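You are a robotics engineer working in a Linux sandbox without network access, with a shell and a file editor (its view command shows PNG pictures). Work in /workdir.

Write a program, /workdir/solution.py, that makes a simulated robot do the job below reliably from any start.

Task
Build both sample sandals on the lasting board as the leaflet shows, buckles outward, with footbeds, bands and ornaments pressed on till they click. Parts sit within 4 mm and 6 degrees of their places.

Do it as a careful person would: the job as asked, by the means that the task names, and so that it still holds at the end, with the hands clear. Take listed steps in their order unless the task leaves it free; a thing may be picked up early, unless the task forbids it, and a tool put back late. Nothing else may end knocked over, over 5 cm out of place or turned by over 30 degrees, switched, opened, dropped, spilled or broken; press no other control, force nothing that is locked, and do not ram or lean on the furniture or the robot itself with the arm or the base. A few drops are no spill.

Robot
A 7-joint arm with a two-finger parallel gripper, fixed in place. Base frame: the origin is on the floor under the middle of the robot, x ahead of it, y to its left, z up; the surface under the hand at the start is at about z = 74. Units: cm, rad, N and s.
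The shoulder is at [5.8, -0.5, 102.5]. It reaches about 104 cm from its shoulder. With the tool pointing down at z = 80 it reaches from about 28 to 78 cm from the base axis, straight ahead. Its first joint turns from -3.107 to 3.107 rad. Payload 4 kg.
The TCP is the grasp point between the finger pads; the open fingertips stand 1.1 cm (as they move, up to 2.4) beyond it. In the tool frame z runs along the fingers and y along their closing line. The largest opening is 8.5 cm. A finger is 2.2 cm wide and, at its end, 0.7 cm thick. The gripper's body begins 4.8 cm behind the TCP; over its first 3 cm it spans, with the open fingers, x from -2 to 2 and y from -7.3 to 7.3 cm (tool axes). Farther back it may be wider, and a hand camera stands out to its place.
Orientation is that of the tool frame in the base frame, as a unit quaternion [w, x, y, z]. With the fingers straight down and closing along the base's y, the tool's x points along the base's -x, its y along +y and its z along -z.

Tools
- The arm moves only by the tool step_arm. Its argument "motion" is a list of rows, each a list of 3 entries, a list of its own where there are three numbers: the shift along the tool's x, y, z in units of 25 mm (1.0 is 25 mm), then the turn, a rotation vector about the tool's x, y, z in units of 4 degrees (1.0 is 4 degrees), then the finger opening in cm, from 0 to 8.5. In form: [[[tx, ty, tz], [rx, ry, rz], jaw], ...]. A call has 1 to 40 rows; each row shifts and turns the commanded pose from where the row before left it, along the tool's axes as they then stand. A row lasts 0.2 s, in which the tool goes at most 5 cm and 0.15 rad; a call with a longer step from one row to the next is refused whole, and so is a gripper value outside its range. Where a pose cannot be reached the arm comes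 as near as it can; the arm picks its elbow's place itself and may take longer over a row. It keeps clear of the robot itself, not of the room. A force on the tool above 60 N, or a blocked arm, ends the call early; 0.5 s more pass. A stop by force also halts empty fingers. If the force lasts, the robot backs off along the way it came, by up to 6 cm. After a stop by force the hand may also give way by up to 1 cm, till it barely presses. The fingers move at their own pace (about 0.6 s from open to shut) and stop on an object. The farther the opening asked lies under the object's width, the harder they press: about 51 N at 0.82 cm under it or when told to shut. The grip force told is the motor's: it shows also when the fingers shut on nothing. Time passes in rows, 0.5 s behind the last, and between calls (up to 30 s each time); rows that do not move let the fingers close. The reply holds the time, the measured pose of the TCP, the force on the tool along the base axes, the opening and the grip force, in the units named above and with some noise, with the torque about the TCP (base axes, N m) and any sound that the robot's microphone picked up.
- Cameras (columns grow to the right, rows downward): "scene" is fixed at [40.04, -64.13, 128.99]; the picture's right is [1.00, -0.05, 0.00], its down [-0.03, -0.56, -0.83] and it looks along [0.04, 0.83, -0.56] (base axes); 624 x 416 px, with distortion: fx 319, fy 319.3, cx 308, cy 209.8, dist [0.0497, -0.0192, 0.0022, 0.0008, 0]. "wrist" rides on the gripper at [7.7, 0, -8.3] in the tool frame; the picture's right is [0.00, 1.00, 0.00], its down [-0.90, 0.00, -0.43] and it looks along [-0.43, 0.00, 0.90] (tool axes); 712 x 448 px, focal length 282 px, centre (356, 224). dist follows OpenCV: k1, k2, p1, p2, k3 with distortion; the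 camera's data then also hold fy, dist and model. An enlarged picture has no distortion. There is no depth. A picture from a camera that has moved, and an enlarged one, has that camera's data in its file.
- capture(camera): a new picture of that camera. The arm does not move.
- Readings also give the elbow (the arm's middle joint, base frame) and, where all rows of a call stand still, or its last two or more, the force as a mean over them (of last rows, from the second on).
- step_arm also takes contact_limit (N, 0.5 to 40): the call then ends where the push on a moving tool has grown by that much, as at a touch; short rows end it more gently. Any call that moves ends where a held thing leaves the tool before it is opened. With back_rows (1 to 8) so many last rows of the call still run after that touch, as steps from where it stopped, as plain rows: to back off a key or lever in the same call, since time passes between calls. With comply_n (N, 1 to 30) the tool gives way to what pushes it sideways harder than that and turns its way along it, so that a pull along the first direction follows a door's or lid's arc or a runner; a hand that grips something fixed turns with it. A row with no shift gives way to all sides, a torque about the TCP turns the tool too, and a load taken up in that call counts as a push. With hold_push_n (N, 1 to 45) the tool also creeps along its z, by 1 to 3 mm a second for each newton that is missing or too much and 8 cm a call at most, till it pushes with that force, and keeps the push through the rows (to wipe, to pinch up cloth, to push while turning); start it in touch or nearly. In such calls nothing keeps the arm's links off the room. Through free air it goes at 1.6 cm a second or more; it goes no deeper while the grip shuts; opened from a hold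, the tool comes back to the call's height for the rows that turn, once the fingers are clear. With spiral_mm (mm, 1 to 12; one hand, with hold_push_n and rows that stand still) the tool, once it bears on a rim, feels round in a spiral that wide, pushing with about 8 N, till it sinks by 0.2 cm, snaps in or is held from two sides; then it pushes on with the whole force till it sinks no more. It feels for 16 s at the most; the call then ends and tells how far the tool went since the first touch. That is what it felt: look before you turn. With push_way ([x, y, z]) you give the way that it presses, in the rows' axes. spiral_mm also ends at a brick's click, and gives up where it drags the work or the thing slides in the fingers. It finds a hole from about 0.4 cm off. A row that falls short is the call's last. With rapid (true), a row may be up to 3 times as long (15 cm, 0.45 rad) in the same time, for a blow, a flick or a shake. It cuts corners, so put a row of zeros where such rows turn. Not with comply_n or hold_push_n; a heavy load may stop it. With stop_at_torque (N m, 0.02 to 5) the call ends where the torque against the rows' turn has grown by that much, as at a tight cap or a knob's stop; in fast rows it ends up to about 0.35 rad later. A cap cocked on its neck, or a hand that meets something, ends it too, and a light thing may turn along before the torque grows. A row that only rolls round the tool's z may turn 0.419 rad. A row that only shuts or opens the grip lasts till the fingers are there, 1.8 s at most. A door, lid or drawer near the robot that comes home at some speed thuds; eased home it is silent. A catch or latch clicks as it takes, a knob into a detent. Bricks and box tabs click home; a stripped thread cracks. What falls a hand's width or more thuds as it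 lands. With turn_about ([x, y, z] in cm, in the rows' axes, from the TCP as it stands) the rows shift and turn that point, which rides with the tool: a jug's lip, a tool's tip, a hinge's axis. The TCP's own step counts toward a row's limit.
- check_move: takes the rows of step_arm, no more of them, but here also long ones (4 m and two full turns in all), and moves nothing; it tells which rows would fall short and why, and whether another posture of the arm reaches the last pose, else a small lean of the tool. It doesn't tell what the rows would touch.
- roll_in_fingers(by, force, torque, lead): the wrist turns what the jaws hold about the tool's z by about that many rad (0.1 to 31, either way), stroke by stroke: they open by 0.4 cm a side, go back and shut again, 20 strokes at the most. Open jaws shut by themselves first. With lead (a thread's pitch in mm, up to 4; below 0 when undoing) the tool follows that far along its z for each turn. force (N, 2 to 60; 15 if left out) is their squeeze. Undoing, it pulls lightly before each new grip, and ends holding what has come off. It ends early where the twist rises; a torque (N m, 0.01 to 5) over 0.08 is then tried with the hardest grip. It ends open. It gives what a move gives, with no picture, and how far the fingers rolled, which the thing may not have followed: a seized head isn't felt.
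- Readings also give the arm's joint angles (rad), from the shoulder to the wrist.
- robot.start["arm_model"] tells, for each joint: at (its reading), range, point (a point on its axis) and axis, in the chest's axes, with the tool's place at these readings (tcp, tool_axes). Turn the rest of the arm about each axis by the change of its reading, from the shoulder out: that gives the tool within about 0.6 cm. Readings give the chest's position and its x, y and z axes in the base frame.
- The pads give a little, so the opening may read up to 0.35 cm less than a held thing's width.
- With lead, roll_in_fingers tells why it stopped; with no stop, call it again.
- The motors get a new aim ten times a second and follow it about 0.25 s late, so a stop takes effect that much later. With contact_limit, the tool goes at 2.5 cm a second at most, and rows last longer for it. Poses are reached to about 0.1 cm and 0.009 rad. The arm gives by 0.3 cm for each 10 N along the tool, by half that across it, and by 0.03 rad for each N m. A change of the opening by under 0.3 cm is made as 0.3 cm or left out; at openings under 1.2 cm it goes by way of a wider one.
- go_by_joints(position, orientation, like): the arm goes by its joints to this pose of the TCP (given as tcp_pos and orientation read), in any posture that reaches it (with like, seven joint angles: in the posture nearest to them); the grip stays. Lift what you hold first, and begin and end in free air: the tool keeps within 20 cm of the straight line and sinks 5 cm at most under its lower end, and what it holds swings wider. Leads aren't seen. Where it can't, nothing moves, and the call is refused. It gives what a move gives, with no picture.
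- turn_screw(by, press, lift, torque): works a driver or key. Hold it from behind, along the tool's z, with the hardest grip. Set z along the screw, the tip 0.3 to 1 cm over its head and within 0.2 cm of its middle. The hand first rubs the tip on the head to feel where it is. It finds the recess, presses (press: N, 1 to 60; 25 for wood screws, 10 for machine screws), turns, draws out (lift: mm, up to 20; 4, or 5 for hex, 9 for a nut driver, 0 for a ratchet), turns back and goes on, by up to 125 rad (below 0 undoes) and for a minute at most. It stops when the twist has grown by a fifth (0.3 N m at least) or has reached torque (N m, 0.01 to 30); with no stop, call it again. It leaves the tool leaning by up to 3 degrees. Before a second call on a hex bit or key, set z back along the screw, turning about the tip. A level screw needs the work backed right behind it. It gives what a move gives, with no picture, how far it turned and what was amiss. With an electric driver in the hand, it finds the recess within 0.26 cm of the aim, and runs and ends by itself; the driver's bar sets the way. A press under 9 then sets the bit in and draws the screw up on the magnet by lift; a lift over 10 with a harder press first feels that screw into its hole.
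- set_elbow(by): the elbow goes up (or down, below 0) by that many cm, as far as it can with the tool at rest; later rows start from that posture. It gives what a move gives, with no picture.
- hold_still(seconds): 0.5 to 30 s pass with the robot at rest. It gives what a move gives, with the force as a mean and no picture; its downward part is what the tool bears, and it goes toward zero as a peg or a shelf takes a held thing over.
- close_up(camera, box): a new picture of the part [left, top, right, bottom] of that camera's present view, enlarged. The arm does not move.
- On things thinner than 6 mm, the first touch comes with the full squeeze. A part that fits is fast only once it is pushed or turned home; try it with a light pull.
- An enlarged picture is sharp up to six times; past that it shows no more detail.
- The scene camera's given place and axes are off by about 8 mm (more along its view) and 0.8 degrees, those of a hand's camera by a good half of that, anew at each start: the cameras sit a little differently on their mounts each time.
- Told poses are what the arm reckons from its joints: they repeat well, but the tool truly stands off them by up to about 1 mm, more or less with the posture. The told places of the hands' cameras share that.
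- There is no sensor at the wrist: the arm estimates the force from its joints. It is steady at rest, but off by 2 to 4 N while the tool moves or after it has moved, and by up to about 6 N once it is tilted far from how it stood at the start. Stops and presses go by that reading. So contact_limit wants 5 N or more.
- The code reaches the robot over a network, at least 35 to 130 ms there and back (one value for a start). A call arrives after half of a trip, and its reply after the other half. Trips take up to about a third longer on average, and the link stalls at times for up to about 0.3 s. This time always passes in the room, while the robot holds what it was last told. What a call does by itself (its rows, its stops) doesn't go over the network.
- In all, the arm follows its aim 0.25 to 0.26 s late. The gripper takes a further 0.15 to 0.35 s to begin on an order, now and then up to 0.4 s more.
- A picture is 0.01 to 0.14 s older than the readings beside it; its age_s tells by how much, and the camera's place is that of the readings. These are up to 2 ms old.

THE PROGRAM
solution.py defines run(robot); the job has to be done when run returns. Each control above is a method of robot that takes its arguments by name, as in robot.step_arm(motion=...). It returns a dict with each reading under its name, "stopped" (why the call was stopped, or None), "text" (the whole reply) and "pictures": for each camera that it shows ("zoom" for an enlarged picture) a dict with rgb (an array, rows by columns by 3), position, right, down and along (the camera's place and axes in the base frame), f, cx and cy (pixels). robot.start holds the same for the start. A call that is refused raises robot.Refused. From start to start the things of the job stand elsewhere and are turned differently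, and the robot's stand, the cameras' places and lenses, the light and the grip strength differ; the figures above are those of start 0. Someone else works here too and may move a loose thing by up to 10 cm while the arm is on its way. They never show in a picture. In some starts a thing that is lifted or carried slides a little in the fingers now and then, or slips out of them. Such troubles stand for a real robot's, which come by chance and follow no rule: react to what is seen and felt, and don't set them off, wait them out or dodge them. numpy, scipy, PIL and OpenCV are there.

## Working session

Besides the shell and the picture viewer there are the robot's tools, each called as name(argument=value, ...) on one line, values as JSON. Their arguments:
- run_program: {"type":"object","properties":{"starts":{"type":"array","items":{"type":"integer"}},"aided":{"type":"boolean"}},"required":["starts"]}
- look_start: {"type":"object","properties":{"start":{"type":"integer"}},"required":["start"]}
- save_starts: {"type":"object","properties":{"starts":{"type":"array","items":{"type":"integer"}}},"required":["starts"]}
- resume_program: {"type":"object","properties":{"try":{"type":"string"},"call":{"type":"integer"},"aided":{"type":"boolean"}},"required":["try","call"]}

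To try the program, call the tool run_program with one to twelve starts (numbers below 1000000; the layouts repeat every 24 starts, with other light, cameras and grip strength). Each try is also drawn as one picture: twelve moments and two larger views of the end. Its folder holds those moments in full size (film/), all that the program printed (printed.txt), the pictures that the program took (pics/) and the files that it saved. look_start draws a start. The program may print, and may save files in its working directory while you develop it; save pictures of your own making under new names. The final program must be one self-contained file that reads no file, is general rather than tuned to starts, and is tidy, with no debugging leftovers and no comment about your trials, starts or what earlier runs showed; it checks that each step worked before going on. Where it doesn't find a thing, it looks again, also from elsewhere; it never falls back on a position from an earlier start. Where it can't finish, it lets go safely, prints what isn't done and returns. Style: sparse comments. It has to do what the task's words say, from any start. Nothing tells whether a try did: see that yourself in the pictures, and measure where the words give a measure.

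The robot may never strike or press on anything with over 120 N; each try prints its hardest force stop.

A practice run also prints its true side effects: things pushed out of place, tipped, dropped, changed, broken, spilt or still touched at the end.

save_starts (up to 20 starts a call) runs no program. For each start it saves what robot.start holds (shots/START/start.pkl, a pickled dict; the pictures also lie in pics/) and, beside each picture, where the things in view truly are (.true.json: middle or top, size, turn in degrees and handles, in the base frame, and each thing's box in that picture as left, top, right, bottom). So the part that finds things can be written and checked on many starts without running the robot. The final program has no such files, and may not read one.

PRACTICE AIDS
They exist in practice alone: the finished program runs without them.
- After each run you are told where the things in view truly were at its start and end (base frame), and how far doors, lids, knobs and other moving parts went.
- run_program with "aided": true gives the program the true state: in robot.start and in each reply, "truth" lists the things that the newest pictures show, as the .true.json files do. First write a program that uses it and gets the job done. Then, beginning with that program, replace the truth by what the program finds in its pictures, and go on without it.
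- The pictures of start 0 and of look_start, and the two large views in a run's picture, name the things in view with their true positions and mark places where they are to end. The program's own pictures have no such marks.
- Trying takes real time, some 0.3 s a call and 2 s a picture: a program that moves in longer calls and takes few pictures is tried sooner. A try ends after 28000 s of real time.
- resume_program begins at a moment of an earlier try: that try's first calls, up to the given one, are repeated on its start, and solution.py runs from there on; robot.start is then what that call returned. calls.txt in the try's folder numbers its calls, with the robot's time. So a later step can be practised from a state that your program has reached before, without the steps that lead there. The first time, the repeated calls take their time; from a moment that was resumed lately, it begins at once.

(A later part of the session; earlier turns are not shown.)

```bash
cd /workdir && cat src/e_arm.py src/f_room.py src/g_eyes.py src/h_find.py
```

```text
# ---------------------------------------------------------------- the arm

SHOULDER = np.array([6.0, 0.0, 102.48])
UPPER, FORE, HAND = 42.08, 31.44, 30.95
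HALF_TURN = np.diag([-1.0, -1.0, 1.0])
OPEN = 8.5
GIVE = np.array([0.02, 0.02, 0.06])  # cm for each N


def pointing_down(yaw, pitch=0.0):
    """Tool axes with the camera's side towards yaw and the fingers leaning that way by pitch."""
    return turn(Z, yaw) @ np.diag([1.0, -1.0, -1.0]) @ turn(Y, pitch)


def joints_for(T):
    """Joint angles with the elbow up, and how far they keep from their limits (below 0: out of reach)."""
    R = T[..., :3, :3]
    d = T[..., :3, 3] - HAND * R[..., 2] - SHOULDER
    q1 = np.arctan2(d[..., 1], d[..., 0])
    q4 = np.arccos(np.clip(((d ** 2).sum(-1) - UPPER ** 2 - FORE ** 2) / (2 * UPPER * FORE), -1, 1))
    q2 = (np.arctan2(np.hypot(d[..., 0], d[..., 1]), d[..., 2])
          - np.arctan2(FORE * np.sin(q4), UPPER + FORE * np.cos(q4)))
    M = np.swapaxes(turn(Z, q1) @ turn(Y, q2 + q4), -1, -2) @ R @ HALF_TURN
    sign = np.where(np.abs(np.arctan2(M[..., 1, 2], M[..., 0, 2])) < 2.3, 1, -1)
    q5 = -np.arctan2(sign * M[..., 1, 2], sign * M[..., 0, 2])
    q6 = sign * np.arccos(np.clip(M[..., 2, 2], -1, 1))
    q7 = -np.arctan2(sign * M[..., 2, 1], -sign * M[..., 2, 0])
    slack = np.min([q4 - 0.3, 2.4 - q4, 1.95 - np.abs(q6), np.abs(q6) - 0.12, 2.85 - np.abs(q7), 2.8 - np.abs(q1)], 0)
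    return np.stack([q1, q2, 0 * q1, q4, q5, q6, q7], -1), slack


def links(q):
    """Elbow, wrist and tool pose at the joint angles q."""
    R = turn(Z, q[..., 0]) @ turn(Y, q[..., 1])
    elbow = SHOULDER + UPPER * R[..., 2]
    R = R @ turn(Z, -q[..., 2]) @ turn(Y, q[..., 3])
    wrist = elbow + FORE * R[..., 2]
    R = R @ turn(Z, -q[..., 4]) @ turn(Y, q[..., 5]) @ turn(Z, -q[..., 6]) @ HALF_TURN
    return elbow, wrist, pose(R, wrist + HAND * R[..., 2])


def tool_pose(reply):
    return pose(Rotation.from_quat(np.roll(reply['orientation'], -1)).as_matrix(), reply['tcp_pos'])


class Arm:
    """The robot's controls, with the latest readings and the pose last asked for."""

    def __init__(self, robot):
        self.robot, self.jaw, self.clicks, self.unloaded = robot, OPEN, 0, np.zeros(3)
        self.note(robot.start, tool_pose(robot.start))

    def note(self, reply, aim):
        self.tool, self.joints = tool_pose(reply), np.array(reply['joint angles'])
        self.force, self.gap = np.array(reply['contact_force']), reply['finger_gap']
        self.stopped = reply['stopped']
        self.aim = self.tool if self.stopped else aim
        self.clicks += reply['text'].partition('heard:')[2].count('snap')
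        return self.stopped

    def glide(self, target=None, jaw=None, step=2.0, rest=0, **options):
        """Goes straight to target in rows of at most step; returns why it stopped early, if it did."""
        target = self.aim if target is None else target
        self.jaw = self.jaw if jaw is None else jaw
        whole = untwist(inv(self.aim) @ target)
        count = int(np.clip(np.ceil(max(np.linalg.norm(whole[:3]) / step, np.linalg.norm(whole[3:]) / 0.08)),
                            1, 40 - rest))
        poses = [twist(whole * k / count) for k in range(count + 1)]
        moves = [untwist(inv(a) @ b) for a, b in zip(poses, poses[1:])] + [np.zeros(6)] * rest
        rows = [[(v[:3] / 2.5).tolist(), (np.degrees(v[3:]) / 4).tolist(), float(self.jaw)] for v in moves]
        start = self.aim
        if self.note(self.robot.step_arm(motion=rows, **options), target) and 'as far along' in self.stopped:
            done = apply(inv(start), self.tool[:3, 3]) @ whole[:3] / (whole[:3] @ whole[:3] + 1e-6)
            self.aim = start @ twist(whole * np.clip(done, 0, 1))
        return self.stopped

    def grip(self, jaw):
        return self.glide(jaw=float(np.clip(jaw, 0, OPEN)), rest=2)

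    def move(self, target, **options):
        if self.glide(target, **options):
            raise Trouble(f'the arm {self.stopped}')

    def touch(self, target, step=0.15):
        """Goes slowly towards target until something is felt."""
        self.unloaded = self.force
        if self.glide(target, step=step, contact_limit=6) and 'as was asked' not in self.stopped:
            raise Trouble(f'the arm {self.stopped}')

    def press(self, limit, floor):
        """Pushes straight down, harder while nothing gives, until it clicks, reaches floor or slides off.

        Then it eases off and returns the force that it came to.
        """
        clicks, level, first, force = self.clicks, self.aim[:3, :3], self.tool, min(12, limit)
        for _ in range(14):
            height, missing = self.tool[2, 3], force * Z - (self.force - self.unloaded)
            if (height < floor or self.clicks > clicks or (force == limit and missing[2] < 2)
                    or np.linalg.norm((self.tool - first)[:2, 3]) > 0.35):
                break
            if self.glide(pose(first[:3, :3] @ self.tool[:3, :3].T @ self.aim[:3, :3],
                               self.aim[:3, 3] - np.clip(missing * GIVE, -0.7, 0.7)), step=0.25, rest=1):
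                break
            if height - self.tool[2, 3] < 0.15:
                force = min(force + 7, limit)
        reached = (self.force - self.unloaded)[2]
        self.glide(pose(level, self.tool[:3, 3]), step=1.0)
        return reached

    def swing(self, joints, halvings=3):
        """Goes by the joints; a move that the robot refuses is made in shorter pieces."""
        target = links(joints)[2]
        orientation = np.roll(Rotation.from_matrix(target[:3, :3]).as_quat(), 1)
        try:
            reply = self.robot.go_by_joints(position=target[:3, 3].tolist(), orientation=orientation.tolist(),
                                            like=joints.tolist())
        except self.robot.Refused:
            if not halvings:
                return self.glide(target)
            return self.swing((self.joints + joints) / 2, halvings - 1) or self.swing(joints, halvings - 1)
        return self.note(reply, target)


# ---------------------------------------------------------------- keeping clear

CELL, EXTENT = 0.2, 125.0
MAST = np.array([-5.0, 16.0])


def box_points(box, step):
    middle, half = box[:3], box[3:]
    points = grid(*(np.linspace(-1, 1, int(np.ceil(2 * h / step)) + 1) for h in half))
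    return middle + points[(np.abs(points) == 1).sum(1) >= 2] * half


@functools.lru_cache(None)
def hand_points(gap):
    """Points over the hand in the tool frame, and how far each keeps above things."""
    boxes = hand_boxes(gap)
    fingers = np.vstack([box_points(box, 0.75) for box in boxes[[2, 3, 5, 6]]])
    housings = np.array([[8.3, 0, -9.7, 1.7, 1.3, 1.8], [-2.8, 0, -11, 2.8, 1.9, 2.5], [3.9, 0, -15.8, 3.9, 4.7, 1.8]])
    body = [box_points(box, 1.6) for box in [*boxes[[0, 1, 4, 7]], *housings]]
    body = np.vstack(body + [np.c_[circle(4.0, count=12), np.full(12, z)] for z in (-10, -14, -18)])
    return np.vstack([fingers, body]), np.r_[np.full(len(fingers), 0.03), np.full(len(body), 0.5)]


def cells(points):
    return np.clip(((points[..., :2] + EXTENT) / CELL).astype(np.int32), 0, int(2 * EXTENT / CELL) - 1)


class Room:
    """What stands about: heights over the table, the leaflet, the scene camera and the robot's mast."""

    def __init__(self, camera, leaflet=None, level=TABLE):
        self.camera, self.leaflet = camera, leaflet
        self.heights = np.full((int(2 * EXTENT / CELL),) * 2, level, np.float32)

    def add(self, shape, T, margin=0.25):
        for low, high in shape.hulls:
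            low, high = apply(T, low), apply(T, high)
            upright = abs(unit(high[0] - low[0])[2]) > 0.99
            self.fill(low[:, :2] if upright else hull_of(np.vstack([low, high])), max(*low[:, 2], *high[:, 2]), margin)

    def fill(self, outline, top, margin):
        corners = (outline + EXTENT) / CELL - 0.5
        low = np.maximum(corners.min(0) - margin / CELL - 1, 0).astype(int)
        high = (corners.max(0) + margin / CELL + 3).astype(int)
        patch = self.heights[low[1]:high[1], low[0]:high[0]]
        patch[swollen(drawn([corners - low], patch.shape), margin / CELL) & (patch < top)] = top

    def height(self, points):
        at = cells(points)
        return self.heights[at[..., 1], at[..., 0]]

    def to_leaflet(self, points):
        """Distance from the leaflet, or a little less."""
        if self.leaflet is None:
            return np.full(points.shape[:-1], 99.0)
        q = apply(inv(self.leaflet), points)
        along = unit(np.diff(LEAFLET_SIDE, axis=0))
        out = np.c_[along[:, 1], -along[:, 0]]
        across = (q[..., ::2] @ out.T - (LEAFLET_SIDE[:-1] * out).sum(1)).max(-1)
        return np.hypot(np.maximum(across, 0), np.maximum(np.abs(q[..., 1]) - LEAFLET_WIDTH / 2, 0))

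    def to_tall_things(self, points):
        return np.min([self.to_leaflet(points), np.linalg.norm(points - self.camera, axis=-1) - 4,
                       np.linalg.norm(points[..., :2] - MAST, axis=-1) - 4], 0)

    def arm_clearance(self, joints):
        elbow, wrist, tool = links(joints)
        palm = tool[..., :3, 3] - 12 * tool[..., :3, 2]
        clearance = np.inf
        for a, b, radius in ((SHOULDER + 0 * elbow, elbow, 4.7), (elbow, wrist, 4.6), (wrist, palm, 4.2)):
            axis = a[..., None, :] + np.linspace(0, 1, 18)[:, None] * (b - a)[..., None, :]
            clearance = np.minimum(clearance, self.to_tall_things(axis).min(-1) - radius)
        return np.minimum(clearance, (axis[..., 2] - self.height(axis)).min(-1) - 8)

    def hand_clearance(self, tools, gap, load=None):
        """Height to spare over things, and distance from the leaflet and the camera."""
        points, keep = hand_points(round(gap, 1))
        if load is not None:
            points, keep = np.vstack([points, load]), np.r_[keep, np.zeros(len(load))]
        over, beside = np.zeros((2, len(tools)))
        for k in range(0, len(tools), 500):
            world = points @ np.swapaxes(tools[k:k + 500, :3, :3], 1, 2) + tools[k:k + 500, None, :3, 3]
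            over[k:k + 500] = (world[..., 2] - self.height(world) - keep).min(1)
            beside[k:k + 500] = self.to_tall_things(world).min(1)
        return over, beside

    def allows(self, tools, gap, load=None, over=0.0):
        """Which of the tool poses the arm reaches without touching anything."""
        joints, slack = joints_for(tools)
        good = slack > 0
        if good.any():
            good[good] = self.arm_clearance(joints[good]) > 1.0
        if good.any():
            above, beside = self.hand_clearance(tools[good], gap, load)
            good[good] = (above > over) & (beside > 1.0)
        return good

    def passable(self, start, goal, gap, load):
        """Whether the joints can go evenly from start to goal with room to spare."""
        count = int(np.abs(goal - start).max() / 0.04 + np.abs(goal - start)[:4].max() / 0.015) + 3
        joints = np.linspace(start, goal, count)
        tools = links(joints)[2]
        moved = np.abs(joints - start).max(1), np.abs(joints - goal).max(1)
        ease = np.clip(np.minimum(*moved) / 0.15, 0, 1)
        for free, wanted in zip((self.arm_clearance(joints), *self.hand_clearance(tools, gap, load)), (1.8, 1.5, 1.8)):
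            ends = np.where(moved[0] < moved[1], free[0], free[-1]) - 0.15
            if (free < np.minimum(ends, wanted) * (1 - ease) + wanted * ease).any():
                return False
        return True

    def route(self, start, goal, gap, load=None):
        """Postures to pass through on the way to goal."""
        def above(joints):
            tool = links(joints)[2]
            inward = unit((SHOULDER - tool[:3, 3]) * [1, 1, 0])
            for up, back in [(5, 0), (5, 4), (11, 0), (11, 8), (20, 0), (20, 12), (34, 5), (34, 18)]:
                raised, slack = joints_for(shift(*(up * Z + back * inward)) @ tool)
                if slack > -0.1:
                    yield raised
            for lift in (0.12, 0.3, 0.55):
                yield joints - lift * np.eye(7)[1]

        stops = [start, goal, *above(start), *above(goal)]
        for stop in stops[2:]:
            stops += [np.r_[stop[:6], end[6]] for end in (start, goal) if abs(end[6] - stop[6]) > 0.5]
        places = links(np.array(stops))[2][:, :3, 3]
        costs = (12 + np.linalg.norm(places[:, None] - places, axis=2)
                 + 4 * np.abs(np.array(stops)[:, None] - stops).max(2))
        checked = set()
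        while True:
            before = dijkstra(costs, indices=0, return_predecessors=True)[1]
            if before[1] < 0:
                raise Trouble('there is no free way for the arm')
            path = [1]
            while path[0] != 0:
                path.insert(0, before[path[0]])
            for leg in zip(path, path[1:]):
                if leg not in checked and not self.passable(stops[leg[0]], stops[leg[1]], gap, load):
                    costs[leg] = np.inf
                    break
                checked.add(leg)
            else:
                return [hop for a, b in zip(path, path[1:]) for hop in hops(stops[a], stops[b])]


def hops(start, goal):
    """Splits a move of the joints into pieces in which the tool keeps near a straight line."""
    places = links(np.linspace(start, goal, 11))[2][:, :3, 3]
    bulge = np.linalg.norm(places - np.linspace(places[0], places[-1], 11), axis=1).max()
    if bulge < 9 and places[:, 2].min() > places[[0, -1], 2].min() - 2.5:
        return [goal]
    middle = (start + goal) / 2
    return hops(start, middle) + hops(middle, goal)


# ---------------------------------------------------------------- taking pictures

class Eyes:
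    """The wrist camera: where to look from, and how it really sits on the hand."""

    def __init__(self, arm):
        self.arm, self.correction = arm, np.eye(4)
        self.lens = arm.robot.start['pictures']['wrist']
        self.size = np.array(self.lens['rgb'].shape[1::-1])
        self.mount = inv(arm.tool) @ told_camera(self.lens)

    def pixels(self, points):
        """Where points, given in the tool frame, appear in the whole picture."""
        q = apply(inv(self.mount @ self.correction), points)
        return self.lens['f'] * q[..., :2] / np.maximum(q[..., 2:], 0.1) + [self.lens['cx'], self.lens['cy']]

    def misses(self, points):
        """Which points, given in the tool frame, are out of the picture or behind the hand."""
        pixels = self.pixels(points)
        return behind_hand(self.mount[:3, 3], points, self.arm.gap) | ((pixels < 10) | (pixels > self.size - 10)).any(-1)

    def look(self, points=None):
        """A picture from here, enlarged on the points if there are any."""
        robot, zoom = self.arm.robot, 1
        if points is not None:
            pixels = np.clip(self.pixels(apply(inv(self.arm.tool), points)), 0, self.size)
            low, high = pixels.min(0), pixels.max(0)
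            zoom = min(5, *(self.size / (high - low + 1)))
        if zoom < 1.1:
            reply = robot.capture(camera='wrist')
        else:
            half = self.size / zoom / 2
            middle = np.clip((low + high) / 2, half, self.size - half)
            box = np.round(np.r_[middle - half, middle + half]).astype(int)
            reply = robot.close_up(camera='wrist', box=box.tolist())
        picture = reply['pictures']['wrist' if zoom < 1.1 else 'zoom']
        # The arm steers by its own reading of the TCP, but the picture tells its axes more finely.
        tool = pose((told_camera(picture) @ inv(self.mount))[:3, :3], self.arm.tool[:3, 3])
        return View(picture, tool, self.mount, self.correction, self.arm.gap)

    def viewpoint(self, room, points, distance, yaw=None, avoid=()):
        """A tool pose that shows the points from about that distance and, as far as may be, from above."""
        middle, mount = (points.min(0) + points.max(0)) / 2, self.mount
        yaws, pitch, row, far = grid(np.radians(range(0, 360, 15)), np.radians(range(-30, 51, 10)),
                                     (-0.45, -0.25, 0.0), (1, 1.25, 1.6)).T
        R = pointing_down(yaws, pitch)
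        rays = (R @ mount[:3, :3] @ unit(np.c_[0 * row, row, 1 + 0 * row])[..., None])[..., 0]
        eyes = middle - distance * far[:, None] * rays
        tools = pose(R, eyes - R @ mount[:3, 3])
        joints, slack = joints_for(tools)
        keep = (slack > 0) & (rays[:, 2] < -0.6)
        tools, joints, rays, eyes, yaws, far = (a[keep] for a in (tools, joints, rays, eyes, yaws, far))
        hidden = self.misses((points - tools[:, None, :3, 3]) @ tools[:, :3, :3])
        for share in (0.1, 0.2, 0.35, 0.5, 0.7):
            hidden |= room.to_leaflet(points + share * (eyes[:, None] - points)) <= 0
        cost = (10 * hidden.mean(1) + 4 * (1 + rays[:, 2]) + 1.5 * (far - 1)
                + 0.15 * np.abs(joints - self.arm.joints).max(1))
        if yaw is not None:
            cost += 1 - np.cos(yaws - yaw)
        for view in avoid:
            cost += 3 * np.exp(-np.linalg.norm(eyes - view.camera[:3, 3], axis=1) / 6)
        for some in np.array_split(np.argsort(cost), len(cost) // 100 + 1):
            good = some[room.allows(tools[some], self.arm.gap, over=2.0)]
            if len(good):
                return tools[good[0]]
        raise Trouble('there is no place to look from')

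    def calibrate(self, views, shape, places):
        """Finds the camera's correction from views of one level thing; returns that thing's pose."""
        seen = [Edges(view, shape, place, 0.15) for view, place in zip(views, places)]
        found = [e.found(np.zeros(len(e.index)), 1.5) for e in seen]
        guess = planar(*places[0][:2, 3], heading(places[0][:, 0]))
        spread = np.array([0.5] * 3 + [0.01] * 3 + [9, 9, 0.05, 0.001, 0.001, 9])

        def misses(v):
            parts = [(e.moved(guess @ twist(v[6:]), e.view.told @ twist(v[:6])) - target) * np.sqrt(weight) / e.scale
                     for e, (target, weight) in zip(seen, found)]
            return np.concatenate(parts + [0.05 * v / spread])

        v = least_squares(misses, np.zeros(12), loss='soft_l1', f_scale=0.05).x
        self.correction = twist(v[:6])
        for view in views:
            view.camera = view.told @ self.correction
        return guess @ twist(v[6:])


# ---------------------------------------------------------------- finding things
# Colours are (lightness, greenness, blueness) on a log scale, less those of the table.

SOLE_TINTS = {('outsole', LEFT): (-0.42, -0.19, -0.54), ('outsole', RIGHT): (-0.67, -0.15, -0.05),
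              ('midsole', LEFT): (0.06, -0.07, -0.62), ('midsole', RIGHT): (0.6, -0.15, -0.06),
              ('footbed', LEFT): (0.14, -0.1, -0.57), ('footbed', RIGHT): (0.44, -0.11, -0.16)}
RECESS_TINT = (-0.25, -0.14, 0.19)


def tints(rgb):
    log = np.log(rgb + 6)
    red, green, blue = np.moveaxis(log, -1, 0)
    return np.stack([log.mean(-1), green - (red + blue) / 2, blue - red], -1)


def table_tint(views):
    colours = np.vstack([tints(view.rgb[::3, ::3]).reshape(-1, 3) for view in views])
    green = (colours[:, 1] > 0.09) & (np.abs(colours[:, 2]) < 0.4) & (colours[:, 0] > 3.7)
    if green.mean() < 0.02:
        raise Trouble('the table is not in view')
    return np.median(colours[green], 0)


class Chart:
    """A view redrawn on a level plane around a point."""

    def __init__(self, view, room, table, middle, half, scale):
        self.view, self.scale, self.z, self.origin = view, scale, middle[2], middle[:2] - half
        count = 4 * int(half * scale / 2)
        self.points = self.places(grid(np.arange(count), np.arange(count))[:, ::-1]).reshape(count, count, 3)
        coarse = self.points[2::4, 2::4]
        rays = view.camera[:3, 3] - coarse
        seen = view.shows(coarse) & (unit(rays)[..., 2] > 0.5)
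        for share in np.linspace(0, 1, 30):
            seen &= room.to_leaflet(coarse + share * rays) > 1.0
        self.seen = cv2.resize(seen.astype(np.float32), (count, count)) > 0.99
        self.colours = tints(view.sample(view.project(self.points))) - table
        _, green, blue = np.moveaxis(self.colours, -1, 0)
        self.bare = self.seen & (green > -0.06) & (blue > -0.3) & (blue < 0.15)
        if self.bare.sum() > 20 * scale ** 2:
            self.colours[..., 0] -= np.percentile(self.colours[self.bare, 0], 60)

    def places(self, pixels):
        return np.c_[self.origin + (pixels + 0.5) / self.scale, np.full(len(pixels), self.z)]

    def pixels(self, points):
        """Where the camera sees points on the plane."""
        eye = self.view.camera[:3, 3]
        flat = eye + (points - eye) * (self.z - eye[2]) / np.minimum(points[..., 2:] - eye[2], -1)
        return (flat[..., :2] - self.origin) * self.scale - 0.5

    def like(self, tint):
        return np.clip(2.5 - np.linalg.norm((self.colours - tint) / (0.25, 0.04, 0.08), axis=-1), 0, 1) * self.seen

    def outlines(self, hulls, T):
        faces = []
        for hull in hulls:
            low, high = (self.pixels(apply(T, ring)) for ring in hull)
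            faces += [low, high, *np.stack([low, high, np.roll(high, 1, 0), np.roll(low, 1, 0)], 1)]
        return faces

    def mask(self, hulls, T):
        return drawn(self.outlines(hulls, T), self.seen.shape) > 0

    def blobs(self, mask, least, most=np.inf):
        """The pixels of each patch whose area lies in the given range."""
        _, labels, stats, _ = cv2.connectedComponentsWithStats(mask.astype(np.uint8))
        areas = stats[:, cv2.CC_STAT_AREA] / self.scale ** 2
        return [labels == k for k in range(1, len(areas)) if least < areas[k] < most]

    def matches(self, evidence, hulls, poses, rim, within=None):
        """For each pose: how well the outline can be slid onto the evidence, and the pose that gives."""
        found = []
        for T in poses:
            outlines = self.outlines(hulls, T)
            corners = np.vstack(outlines)
            low = np.floor(corners.min(0) - rim * self.scale - 1)
            size = np.ceil(corners.max(0) + rim * self.scale + 2 - low).astype(int)
            inside = drawn([outline - low for outline in outlines], size[::-1])
            around = swollen(drawn([hull_of(corners - low)], size[::-1]), rim * self.scale)
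            hit, near = (cv2.filter2D(evidence.astype(np.float32), -1, kernel.astype(np.float32),
                                      borderType=cv2.BORDER_CONSTANT) for kernel in (inside, around))
            score = 2 * hit / (inside.sum() + near) * (1 if within is None else within)
            at = np.unravel_index(score.argmax(), score.shape)[::-1]
            found.append((score.max(), shift(*(at - size // 2 - low) / self.scale) @ T))
        return sorted(found, key=lambda match: -match[0])


def fit_level(views, shape, guess, play, angle, others=(), search=True):
    """Like fit, for a thing that can only slide and turn on a level surface."""
    middle = shape.points.mean(0)
    return fit(views, shape, guess, [play, play, 0.02, 0.001, 0.001, angle], pose(guess[:3, :3].T, middle), others, search)


def spot_board(chart, shape):
    """The board's pose if the chart shows it."""
    hulls = [[np.c_[outline, np.full(len(outline), BOARD_TOP)]] * 2 for outline in recesses()]
    poses = [planar(*chart.view.camera[:2, 3], yaw) for yaw in np.radians(range(0, 360, 5))]
    fits = []
    for score, T in chart.matches(chart.like(RECESS_TINT), hulls, poses, 1.0)[:1]:
        for yaw in (0, np.pi) if score > 0.5 else ():
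            with contextlib.suppress(Trouble):
                fits.append(fit([chart.view], shape, T @ planar(0, 0, yaw, 0), [1.5, 1.5, 0.4, 0.01, 0.01, 0.07]))
    T, share = max(fits, key=lambda found: found[1], default=(None, 0))
    return T if share > 0.45 else None


def spot_sole(chart, free, part, twin=None):
    """How well the chart shows the sole, and where. twin is the sole of like colour and outline, if there is one."""
    evidence = chart.like(SOLE_TINTS[part.kind, part.side]) * free
    poses = [planar(*chart.view.camera[:2, 3], yaw) for yaw in np.radians(range(0, 360, 6))]
    for _ in range(2):
        if evidence.sum() < 70 * chart.scale ** 2:
            break
        score, guess = chart.matches(evidence, part.shape.hulls[:1], poses, 0.6)[0]
        if score < 0.65:
            break
        with contextlib.suppress(Trouble):
            T, share = max((fit_level([chart.view], part.shape, guess @ planar(0, 0, yaw, 0), 1.2, 0.08)
                            for yaw in (0, np.pi)), key=lambda found: found[1])
            if share > 0.5 and (twin is None or darkness(chart.view, part, T) > darkness(chart.view, twin, T)):
                return score + share, T
        evidence = evidence * ~chart.mask(part.shape.hulls, guess)
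    return 0, None


def darkness(view, part, T):
    """How much darker than the rest of its top a sole is where its holes or slots should be."""
    holes = ([(x, 0) for x in PEGS] if part.kind == 'midsole' else
             [(x, part.side * y + leg) for x, y, half, _, _ in BANDS.values() for leg in (-half, half)])
    points = apply(T, np.c_[holes, np.full(len(holes), 0.9)][:, None] + grid((0, 1.9), (0,), (0,)))
    light = tints(view.sample(view.project(points)))[view.shows(points).all(1), :, 0]
    return np.median(light[:, 1] - light[:, 0]) if len(light) else 0


def buckle_righted(view, part, T):
    """The pose T of a part; for a buckle band turned half round if the buckle shows on the other leg."""
    if part.kind != 'buckle band':
        return T
    other = T @ pose(HALF_TURN)
    this_leg, other_leg = (support([view], part.shape, place, marks=True) for place in (T, other))
    log('buckle', round(this_leg, 2), round(other_leg, 2))  #DEV
    return other if other_leg > this_leg + 0.1 else T


def identify(chart, evidence, place, parts):
    """Which of the small parts lies at the place, and how."""
    within = np.linalg.norm(chart.points - place, axis=-1) < 3.5
    guesses, fits = [], []
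    for part in {part.kind: part for part in parts}.values():
        for rest in part.rests:
            span = 360 // len(part.symmetries) if rest[2, 2] > 0.9 else 360
            poses = [planar(*place[:2], yaw) @ rest for yaw in np.radians(range(0, span, 10))]
            guesses.append((*chart.matches(evidence, part.shape.hulls, poses, 0.7, within)[0], part))
    for score, guess, part in guesses:
        if score > max(0.5, max(other[0] for other in guesses) - 0.2):
            with contextlib.suppress(Trouble):
                T, share = fit_level([chart.view], part.shape, guess, 0.4, 0.15)
                trim = support([chart.view], part.shape, T, marks=True) if part.kind in BANDS else 0.5
                fits += [(score + 2 * share + 0.4 * trim, T, part.kind, part.shape)] * int(share > 0.4)
    if not fits:
        return None, None
    _, T, kind, shape = max(fits, key=lambda found: found[0])
    blue = np.median(chart.colours[chart.mask(shape.hulls, T), 2])
    side = LEFT if {'concho': blue < -0.35, 'flower': blue > -0.45}.get(kind, blue < -0.02) else RIGHT
    return next((part for part in parts if (part.kind, part.side) == (kind, side)), None), T
```

```bash
cd /workdir && cat src/i_bench.py src/j_plan.py
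```

```text
# ---------------------------------------------------------------- the bench

LEAFLET_BEFORE_BOARD = 20.8
LAST_HEIGHT, TALLEST = 8.0, 27.0


def patch(T, xs, ys):
    """Points over a rectangle of the plane of T."""
    return apply(T, grid(np.linspace(*xs, 5), np.linspace(*ys, 5), (0,)))


def clumps(points, size):
    """Splits points into groups no bigger than size."""
    while len(points) > 15:
        end = points[np.linalg.norm(points - points.mean(0), axis=1).argmax()]
        near = np.linalg.norm(points - end, axis=1) < size
        yield points[near]
        points = points[~near]


class Bench:
    """Keeps track of what lies where, and moves the arm between it."""

    def __init__(self, robot):
        self.arm = Arm(robot)
        self.eyes = Eyes(self.arm)
        self.camera = np.array(robot.start['pictures']['scene']['position'])
        self.parts, self.board_shape, self.last_shape = make_parts(), board_shape(), last_shape()
        self.board = self.leaflet = self.table = self.edge = None
        self.lasts = []
        self.in_hand = self.held = None

    def room(self, without=None):
        if self.edge is None:
            return Room(self.camera, self.leaflet, TABLE + (TALLEST if self.leaflet is None else LAST_HEIGHT))
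        room = Room(self.camera, self.leaflet)
        room.heights[drawn([(hull_of((self.edge[:, None] + circle(12)).reshape(-1, 2)) + EXTENT) / CELL],
                           room.heights.shape) == 0] = TABLE + TALLEST
        room.add(self.board_shape, self.board)
        for place in self.lasts:
            room.add(self.last_shape, place, 0.6)
        for part in self.parts:
            if part not in (without, self.in_hand) and part.pose is not None:
                room.add(part.shape, part.pose)
        return room

    def load(self):
        return None if self.in_hand is None else apply(self.held, self.in_hand.points)

    def go(self, target):
        for joints in self.room().route(self.arm.joints, joints_for(target)[0], self.arm.gap, self.load()):
            if self.arm.swing(joints):
                raise Trouble(f'the arm stopped on its way: {self.arm.stopped}')

    def look_at(self, points, distance, **wishes):
        self.go(self.eyes.viewpoint(self.room(), points, distance, **wishes))
        return self.eyes.look(points)

    def chart(self, view, middle, half, scale):
        return Chart(view, Room(self.camera, self.leaflet), self.table, np.r_[middle[:2], TABLE + 1], half, scale)

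    def find_board(self):
        self.arm.glide(shift(z=max(2, TABLE + TALLEST + 9 - self.arm.tool[2, 3])) @ self.arm.tool, OPEN)
        start = heading(self.arm.tool[:3, 3] - SHOULDER)
        ways = np.r_[np.clip(start, -2.4, 0.6), np.arange(1.2, -2.8, -0.5)]
        for way in [ways[0], *sorted(ways[1:], key=lambda other: abs(other - start))]:
            with contextlib.suppress(Trouble):
                view = self.look_at(patch(planar(*SHOULDER[:2], way), (45, 80), (-40, 40)), 48, yaw=way)
                self.table = table_tint([view])
                self.board = spot_board(self.chart(view, view.camera[:3, 3], 60, 2), self.board_shape)
                if self.board is not None:
                    self.board = planar(*self.board[:2, 3], heading(self.board[:, 0]))
                    return
        raise Trouble('the lasting board was not found')

    def find_leaflet(self, views):
        """The leaflet stands before the board; its edges tell exactly where."""
        shape, usual = leaflet_shape(), self.board @ shift(-LEAFLET_BEFORE_BOARD)
        best = usual, 0.5
        for play, angle in ((1.5, 0.03), (5, 0.12), (11, 0.25)):
            with contextlib.suppress(Trouble):
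                found = fit_level(views, shape, usual, play, angle)
                best = max(best, found, key=lambda other: other[1])
            if best[1] > 0.7:
                break
        self.leaflet = best[0]

    def calibrate(self, views):
        for yaw, distance in ((0, 24), (1.6, 27), (-1.6, 27), (2.5, 30)):
            views.append(self.look_at(patch(self.board @ shift(z=BOARD_TOP), (-13, 13), (-11, 11)), distance,
                                      yaw=heading(self.board[:, 0]) + yaw))
        for play in (1.2, 0.25):
            good = []
            for view in views:
                with contextlib.suppress(Trouble):
                    place, share = fit([view], self.board_shape, self.board, np.array([1, 1, 0.5, 0.01, 0.01, 0.03]) * play)
                    good += [(view, place)] * int(share > 0.6)
            if len(good) < 3:
                raise Trouble('the lasting board was not seen well enough')
            self.board = self.eyes.calibrate([view for view, _ in good], self.board_shape, [place for _, place in good])
            for view in views:
                view.camera = view.told @ self.eyes.correction

    def overview(self, across):
        return self.look_at(patch(self.board, (-40, 26), (across - 21, across + 21)), 48)

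    def get_bearings(self):
        self.find_board()
        middle = self.look_at(patch(self.board, (-26, 14), (-24, 24)), 48)
        self.find_leaflet([middle])
        sides = [self.overview(across) for across in (-38, 38)]
        self.calibrate([middle])
        views = [middle, *sides]
        for view in views:
            view.camera = view.told @ self.eyes.correction
        self.find_leaflet(views)
        self.map_table(views)
        self.search(views)

    def map_table(self, views):
        """Finds the table's outline and the lasts on it."""
        charts = [self.chart(view, self.board[:3, 3], 80, 3) for view in views]
        bare = cv2.erode(np.any([chart.bare & (np.abs(chart.colours[..., 0]) < 0.6) for chart in charts], 0).astype(np.uint8),
                         np.ones((3, 3)))
        self.edge = hull_of(charts[0].points[max(charts[0].blobs(bare, 100), key=np.sum)])
        found = []
        for chart in charts:
            yellow = chart.seen & (chart.colours[..., 2] < -0.75) & (chart.colours[..., 1] > 0) & self.on_table(chart)
            for blob in chart.blobs(yellow, 30):
                poses = [planar(*chart.points[blob].mean(0)[:2], yaw) for yaw in np.radians(range(0, 360, 6))]
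                found.append(chart.matches(blob, self.last_shape.hulls, poses, 1.0)[0])
        self.lasts = []
        for _, place in sorted(found, key=lambda match: -match[0]):
            if all(apart(place, other)[0] > 7 for other in self.lasts):
                self.lasts.append(place)

    def on_table(self, chart):
        return drawn([(self.edge - chart.origin) * chart.scale - 0.5], chart.seen.shape) > 0

    def unexplained(self, chart, margin):
        """Where the chart shows the table, or something on it that is not yet known."""
        known = chart.mask(self.board_shape.hulls, self.board)
        for place in self.lasts:
            known |= swollen(chart.mask(self.last_shape.hulls, place), 0.4 * chart.scale)
        for part in self.parts:
            if part.pose is not None:
                known |= chart.mask(part.shape.hulls, part.pose)
        return chart.seen & self.on_table(chart) & ~swollen(known, margin * chart.scale)

    def lost(self, kinds):
        return [part for part in self.parts if part.pose is None and part.kind in kinds]

    def search(self, views):
        """Finds the lost parts that the views show, going closer for the small ones."""
        charts = [self.chart(view, view.camera[:3, 3], 1.2 * (view.camera[2, 3] - TABLE), 2.5) for view in views]
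        for part in self.lost(THICKNESS):
            twins = [other for other in self.parts if part.base and other.base and other.kind in THICKNESS
                     and other.side == part.side and other is not part]
            part.pose = max((spot_sole(chart, self.unexplained(chart, 0), part, *twins) for chart in charts),
                            key=lambda found: found[0])[1]
        places = []
        for view in views:
            chart = self.chart(view, view.camera[:3, 3], 1.1 * (view.camera[2, 3] - TABLE), 5)
            odd = self.unexplained(chart, 0.7) & ~chart.bare & (cv2.erode(self.on_table(chart).astype(np.uint8), np.ones((9, 9))) > 0)
            for blob in chart.blobs(swollen(odd, 1), 2.5, 70):
                for points in clumps(chart.points[blob & odd], 8.5):
                    place = (points.min(0) + points.max(0)) / 2
                    places.append((unit(view.camera[:3, 3] - place)[2], place, points))
        left = []
        for _, place, points in sorted(places, key=lambda found: -found[0]):
            if all(np.linalg.norm(place - other) > 2.5 for other, _ in left):
                left.append((place, points))
        while left and self.lost([*BANDS, *ORNAMENTS]):
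            place, points = left.pop(np.argmin([np.linalg.norm(other - self.arm.tool[:3, 3]) for other, _ in left]))
            if not self.accounted_for(points):
                with contextlib.suppress(Trouble):
                    self.examine(place, np.linalg.norm(points - place, axis=1).max() + 2.5)

    def accounted_for(self, points):
        known = [apply(part.pose, part.points) for part in self.parts if part.pose is not None and part.kind not in THICKNESS]
        return bool(known) and (KDTree(np.vstack(known)[:, :2]).query(points[:, :2])[0] < 1.5).mean() > 0.8

    def examine(self, place, radius):
        """Looks closely at a place and notes the small parts there."""
        self.go(self.eyes.viewpoint(self.hands_high(), patch(shift(*place), *[(-radius, radius)] * 2), 27))
        chart = self.chart(self.eyes.look(patch(shift(*place), *[(-radius, radius)] * 2)), place, radius + 1, 10)
        for _ in range(3):
            evidence = self.unexplained(chart, 0.1) & ~chart.bare
            blobs = chart.blobs(swollen(self.unexplained(chart, 0.5) & evidence, 2), 3.5)
            middles = [(chart.points[blob].min(0) + chart.points[blob].max(0)) / 2 for blob in blobs]
            for middle in sorted(middles, key=lambda other: np.linalg.norm(other - place)):
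                if np.linalg.norm(middle - place) < radius - 1.5:
                    part, T = identify(chart, evidence, middle, [p for p in self.parts if p.kind not in THICKNESS])
                    if part is not None and not part.done:
                        part.pose = T
                        break
            else:
                return

    def hands_high(self):
        """The room as it is while some parts may stand anywhere."""
        room = self.room()
        np.maximum(room.heights, TABLE + 6, out=room.heights)
        return room


# ---------------------------------------------------------------- choosing grasps

RISE = 6.5
REGRASP_COST = 2.0
PRESS_GAP = 0.8


def opening(width):
    return min(OPEN, round(width + 1.4, 1))


def corner_heights(tools, widths):
    """How high the lowest corner of the gripping fingers is."""
    return tools[..., 2, 3] + fingertip(widths - 0.2) * tools[..., 2, 2] - 1.1 * np.abs(tools[..., 2, 0])


def reach_costs(part, places, lean_cost=1.0):
    """The cost of each grasp of the part at each place, as far as the arm and the surface under the part go."""
    tools = places[:, None] @ part.grasps
    floor = (places[:, 2, :3] @ part.points.T).min(1) + places[:, 2, 3]
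    fine = ((tools[..., 2, 2] < -0.47) & (corner_heights(tools, part.widths) > floor[:, None] + 0.1)
            & (tools[..., 2, :] @ [10, 0, -7.9, 1] > TABLE + 0.6))
    costs = np.full(fine.shape, np.inf)
    if fine.any():
        (low, slack), (high, more) = joints_for(tools[fine]), joints_for(shift(z=RISE) @ tools[fine])
        slack = np.where(np.abs(high - low).max(1) < 0.7, np.minimum(slack, more), -1)
        costs[fine] = np.where(slack > 0, 4 * np.maximum(0.25 - slack, 0), np.inf)
    return costs + part.costs + lean_cost * np.arccos(np.clip(-tools[..., 2, 2], -1, 1)) ** 2


def free_costs(room, part, place, lean_cost=1.0):
    """The cost of each grasp of the part at one place, infinite where the arm or the hand would touch something."""
    costs = reach_costs(part, place[None], lean_cost)[0]
    for width in np.unique(part.widths):
        some = np.isfinite(costs) & (part.widths == width)
        if some.any():
            tools = place @ part.grasps[some]
            snug = np.where(room.allows(tools, opening(width) + 0.8 * (opening(width) < 7.7)), 0, 0.3)
            costs[some] += np.where(room.allows(tools, opening(width)), snug, np.inf)
    return costs


def elbow_room(room, edge):
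    """For each cell of the table, how far away the nearest thing is."""
    taken = (room.heights > TABLE + 0.1) | (drawn([(edge + EXTENT) / CELL], room.heights.shape) == 0)
    foot = apply(room.leaflet, grid((1.5, LEAFLET_SIDE[-1, 0]), (-LEAFLET_WIDTH / 2, LEAFLET_WIDTH / 2), (0,)))
    taken |= drawn([(hull_of(foot) + EXTENT) / CELL], taken.shape) > 0
    return cv2.distanceTransform((~taken).astype(np.uint8), cv2.DIST_L2, 3) * CELL


def spare_places(room, part, edge):
    """Poses in which the part could be put down on the table for another grasp, and what each costs."""
    clear = elbow_room(room, edge)
    spots = grid(np.arange(-90, 90, 2.0), np.arange(-90, 90, 2.0), (0,))
    radius = np.linalg.norm(spots[:, :2] - SHOULDER[:2], axis=1)
    keep = (radius > 36) & (radius < 84) & (clear[tuple(cells(spots).T[::-1])] > 2.5)
    spots, radius = spots[keep], radius[keep]
    places, costs = [], []
    for rest, yaw in itertools.product(part.rests, np.radians(range(0, 360, 15))):
        turned = planar(0, 0, yaw) @ rest
        at = cells(spots[:, None] + apply(turned, part.points[::2]))
        margin = clear[at[..., 1], at[..., 0]].min(1)
        cost = (np.exp(-margin / 2) + np.abs(radius - 56) / 60
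                + np.linalg.norm(spots[:, :2] - part.pose[:2, 3], axis=1) / 150)
        cost[margin < 1.2] = np.inf
        for _ in range(10):
            if not np.isfinite(cost).any():
                break
            best = cost.argmin()
            places.append(shift(*spots[best]) @ turned)
            costs.append(cost[best])
            cost[np.linalg.norm(spots - spots[best], axis=1) < 8] = np.inf
    return np.array(places).reshape(-1, 4, 4), np.array(costs)


def plan_transfer(room, part, here, final, edge):
    """The first move on the cheapest way to the part's seat: a grasp, and where to put it down (None: on its seat).

    here and final are the costs of the grasps where the part lies and on its seat.
    """
    if (here + final).min() < REGRASP_COST + final.min() + 0.7:
        return (here + final).argmin(), None
    if not np.isfinite(here).any() or not np.isfinite(final).any():
        raise Trouble('it cannot be gripped')
    places, extra = spare_places(room, part, edge)
    there, checked = reach_costs(part, places), np.zeros(len(places), bool)
    for _ in range(400):
        holding, resting = [final], []
        for _ in range(3 * (len(places) > 0)):
            resting.append((there + holding[-1]).min(1) + extra + REGRASP_COST)
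            holding.append((there + resting[-1][:, None]).min(0))
        totals = here + np.array(holding)
        stops, first = np.unravel_index(totals.argmin(), totals.shape)
        if np.isinf(totals.min()):
            break
        way, grasp = [], first
        for left in range(stops - 1, -1, -1):
            way.append((there[:, grasp] + resting[left]).argmin())
            grasp = (there[way[-1]] + holding[left]).argmin()
        if checked[way].all():
            return first, places[way[0]] if way else None
        for k in way:
            there[k], checked[k] = free_costs(room, part, places[k]), True
    raise Trouble('no way to turn it round was found')


def fingertip_poses(point, yaws):
    """Tool poses, upright ones first, that set the nearly shut fingertips on a point of a level surface."""
    lean, yaw = grid(np.radians(sorted(range(-42, 61, 3), key=abs)), yaws).T
    R = pointing_down(yaw, lean)
    tools = pose(R, point + 1.1 * np.sign(lean)[:, None] * R[..., 0] - fingertip(PRESS_GAP) * R[..., 2])
    return tools[joints_for(tools)[1] > 0]


def first_allowed(room, tools, gap, moves, load=None):
    """The first of the tool poses from which each of the moves leads to a free pose."""
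    for some in np.array_split(tools, len(tools) // 40 + 1):
        for move in moves:
            some = some[room.allows(shift(*move) @ some, gap, load)]
        if len(some):
            return some[0]
    return None


def dragged(part, spot, way):
    """The poses through which the part goes when a spot of it is dragged by way; it trails behind that spot."""
    middle = apply(part.pose, part.shape.points.mean(0))
    lever = np.linalg.norm((middle - spot)[:2])
    angle = (heading(spot - middle) - heading(way) + np.pi) % (2 * np.pi) - np.pi
    share = np.linspace(0, 1, 9)[1:]
    turned = (2 * np.arctan(np.tan(angle / 2) * np.exp(-share * np.linalg.norm(way) / lever)) - angle) * (lever > 2.5)
    return pose(turn(Z, turned), spot + share[:, None] * way) @ shift(*-spot) @ part.pose


def plan_drag(room, without, part, final, edge, worst):
    """A tool pose on top of the part and a shift that drags it to where its grasp costs less than worst."""
    clear, points = elbow_room(without, edge), apply(part.pose, part.points)
    if part.kind in THICKNESS:
        spots = apply(part.pose, grid((-7.2, 0, 4.5), (0,), (THICKNESS[part.kind],)))
    else:
        spots = [np.r_[apply(part.pose, part.top)[:2], points[:, 2].max()]]

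    def margin(places):
        at = cells(part.points[::2] @ np.swapaxes(places[:, :3, :3], 1, 2) + places[:, None, :3, 3])
        return clear[at[..., 1], at[..., 0]].min(1)

    options, now = [], margin(part.pose[None])[0]
    for spot, yaw, length in itertools.product(spots, np.radians(range(0, 360, 20)), (5, 9, 14)):
        way = length * turn(Z, yaw) @ X
        places = dragged(part, spot, way)
        if margin(places).min() >= min(now - 0.2, 0.8) and margin(places)[-1] > 1.2:
            cost = (reach_costs(part, places[-1:])[0] + final).min()
            options.append((cost + length / 20 + np.exp(-margin(places)[-1] / 1.5), spot, way, places[-1]))
    for cost, spot, way, place in sorted(options, key=lambda option: option[0]):
        if cost < worst:
            tools = fingertip_poses(spot, heading(spot - SHOULDER) + np.radians(range(-90, 270, 30)))
            tools = tools[room.allows(shift(z=0.2) @ tools, PRESS_GAP)]
            tool = first_allowed(without, tools, PRESS_GAP, [3 * Z, way / 2, way, way + 3 * Z])
            if tool is not None and (free_costs(without, part, place) + final).min() < worst:
                return tool, way, place
    return None
```

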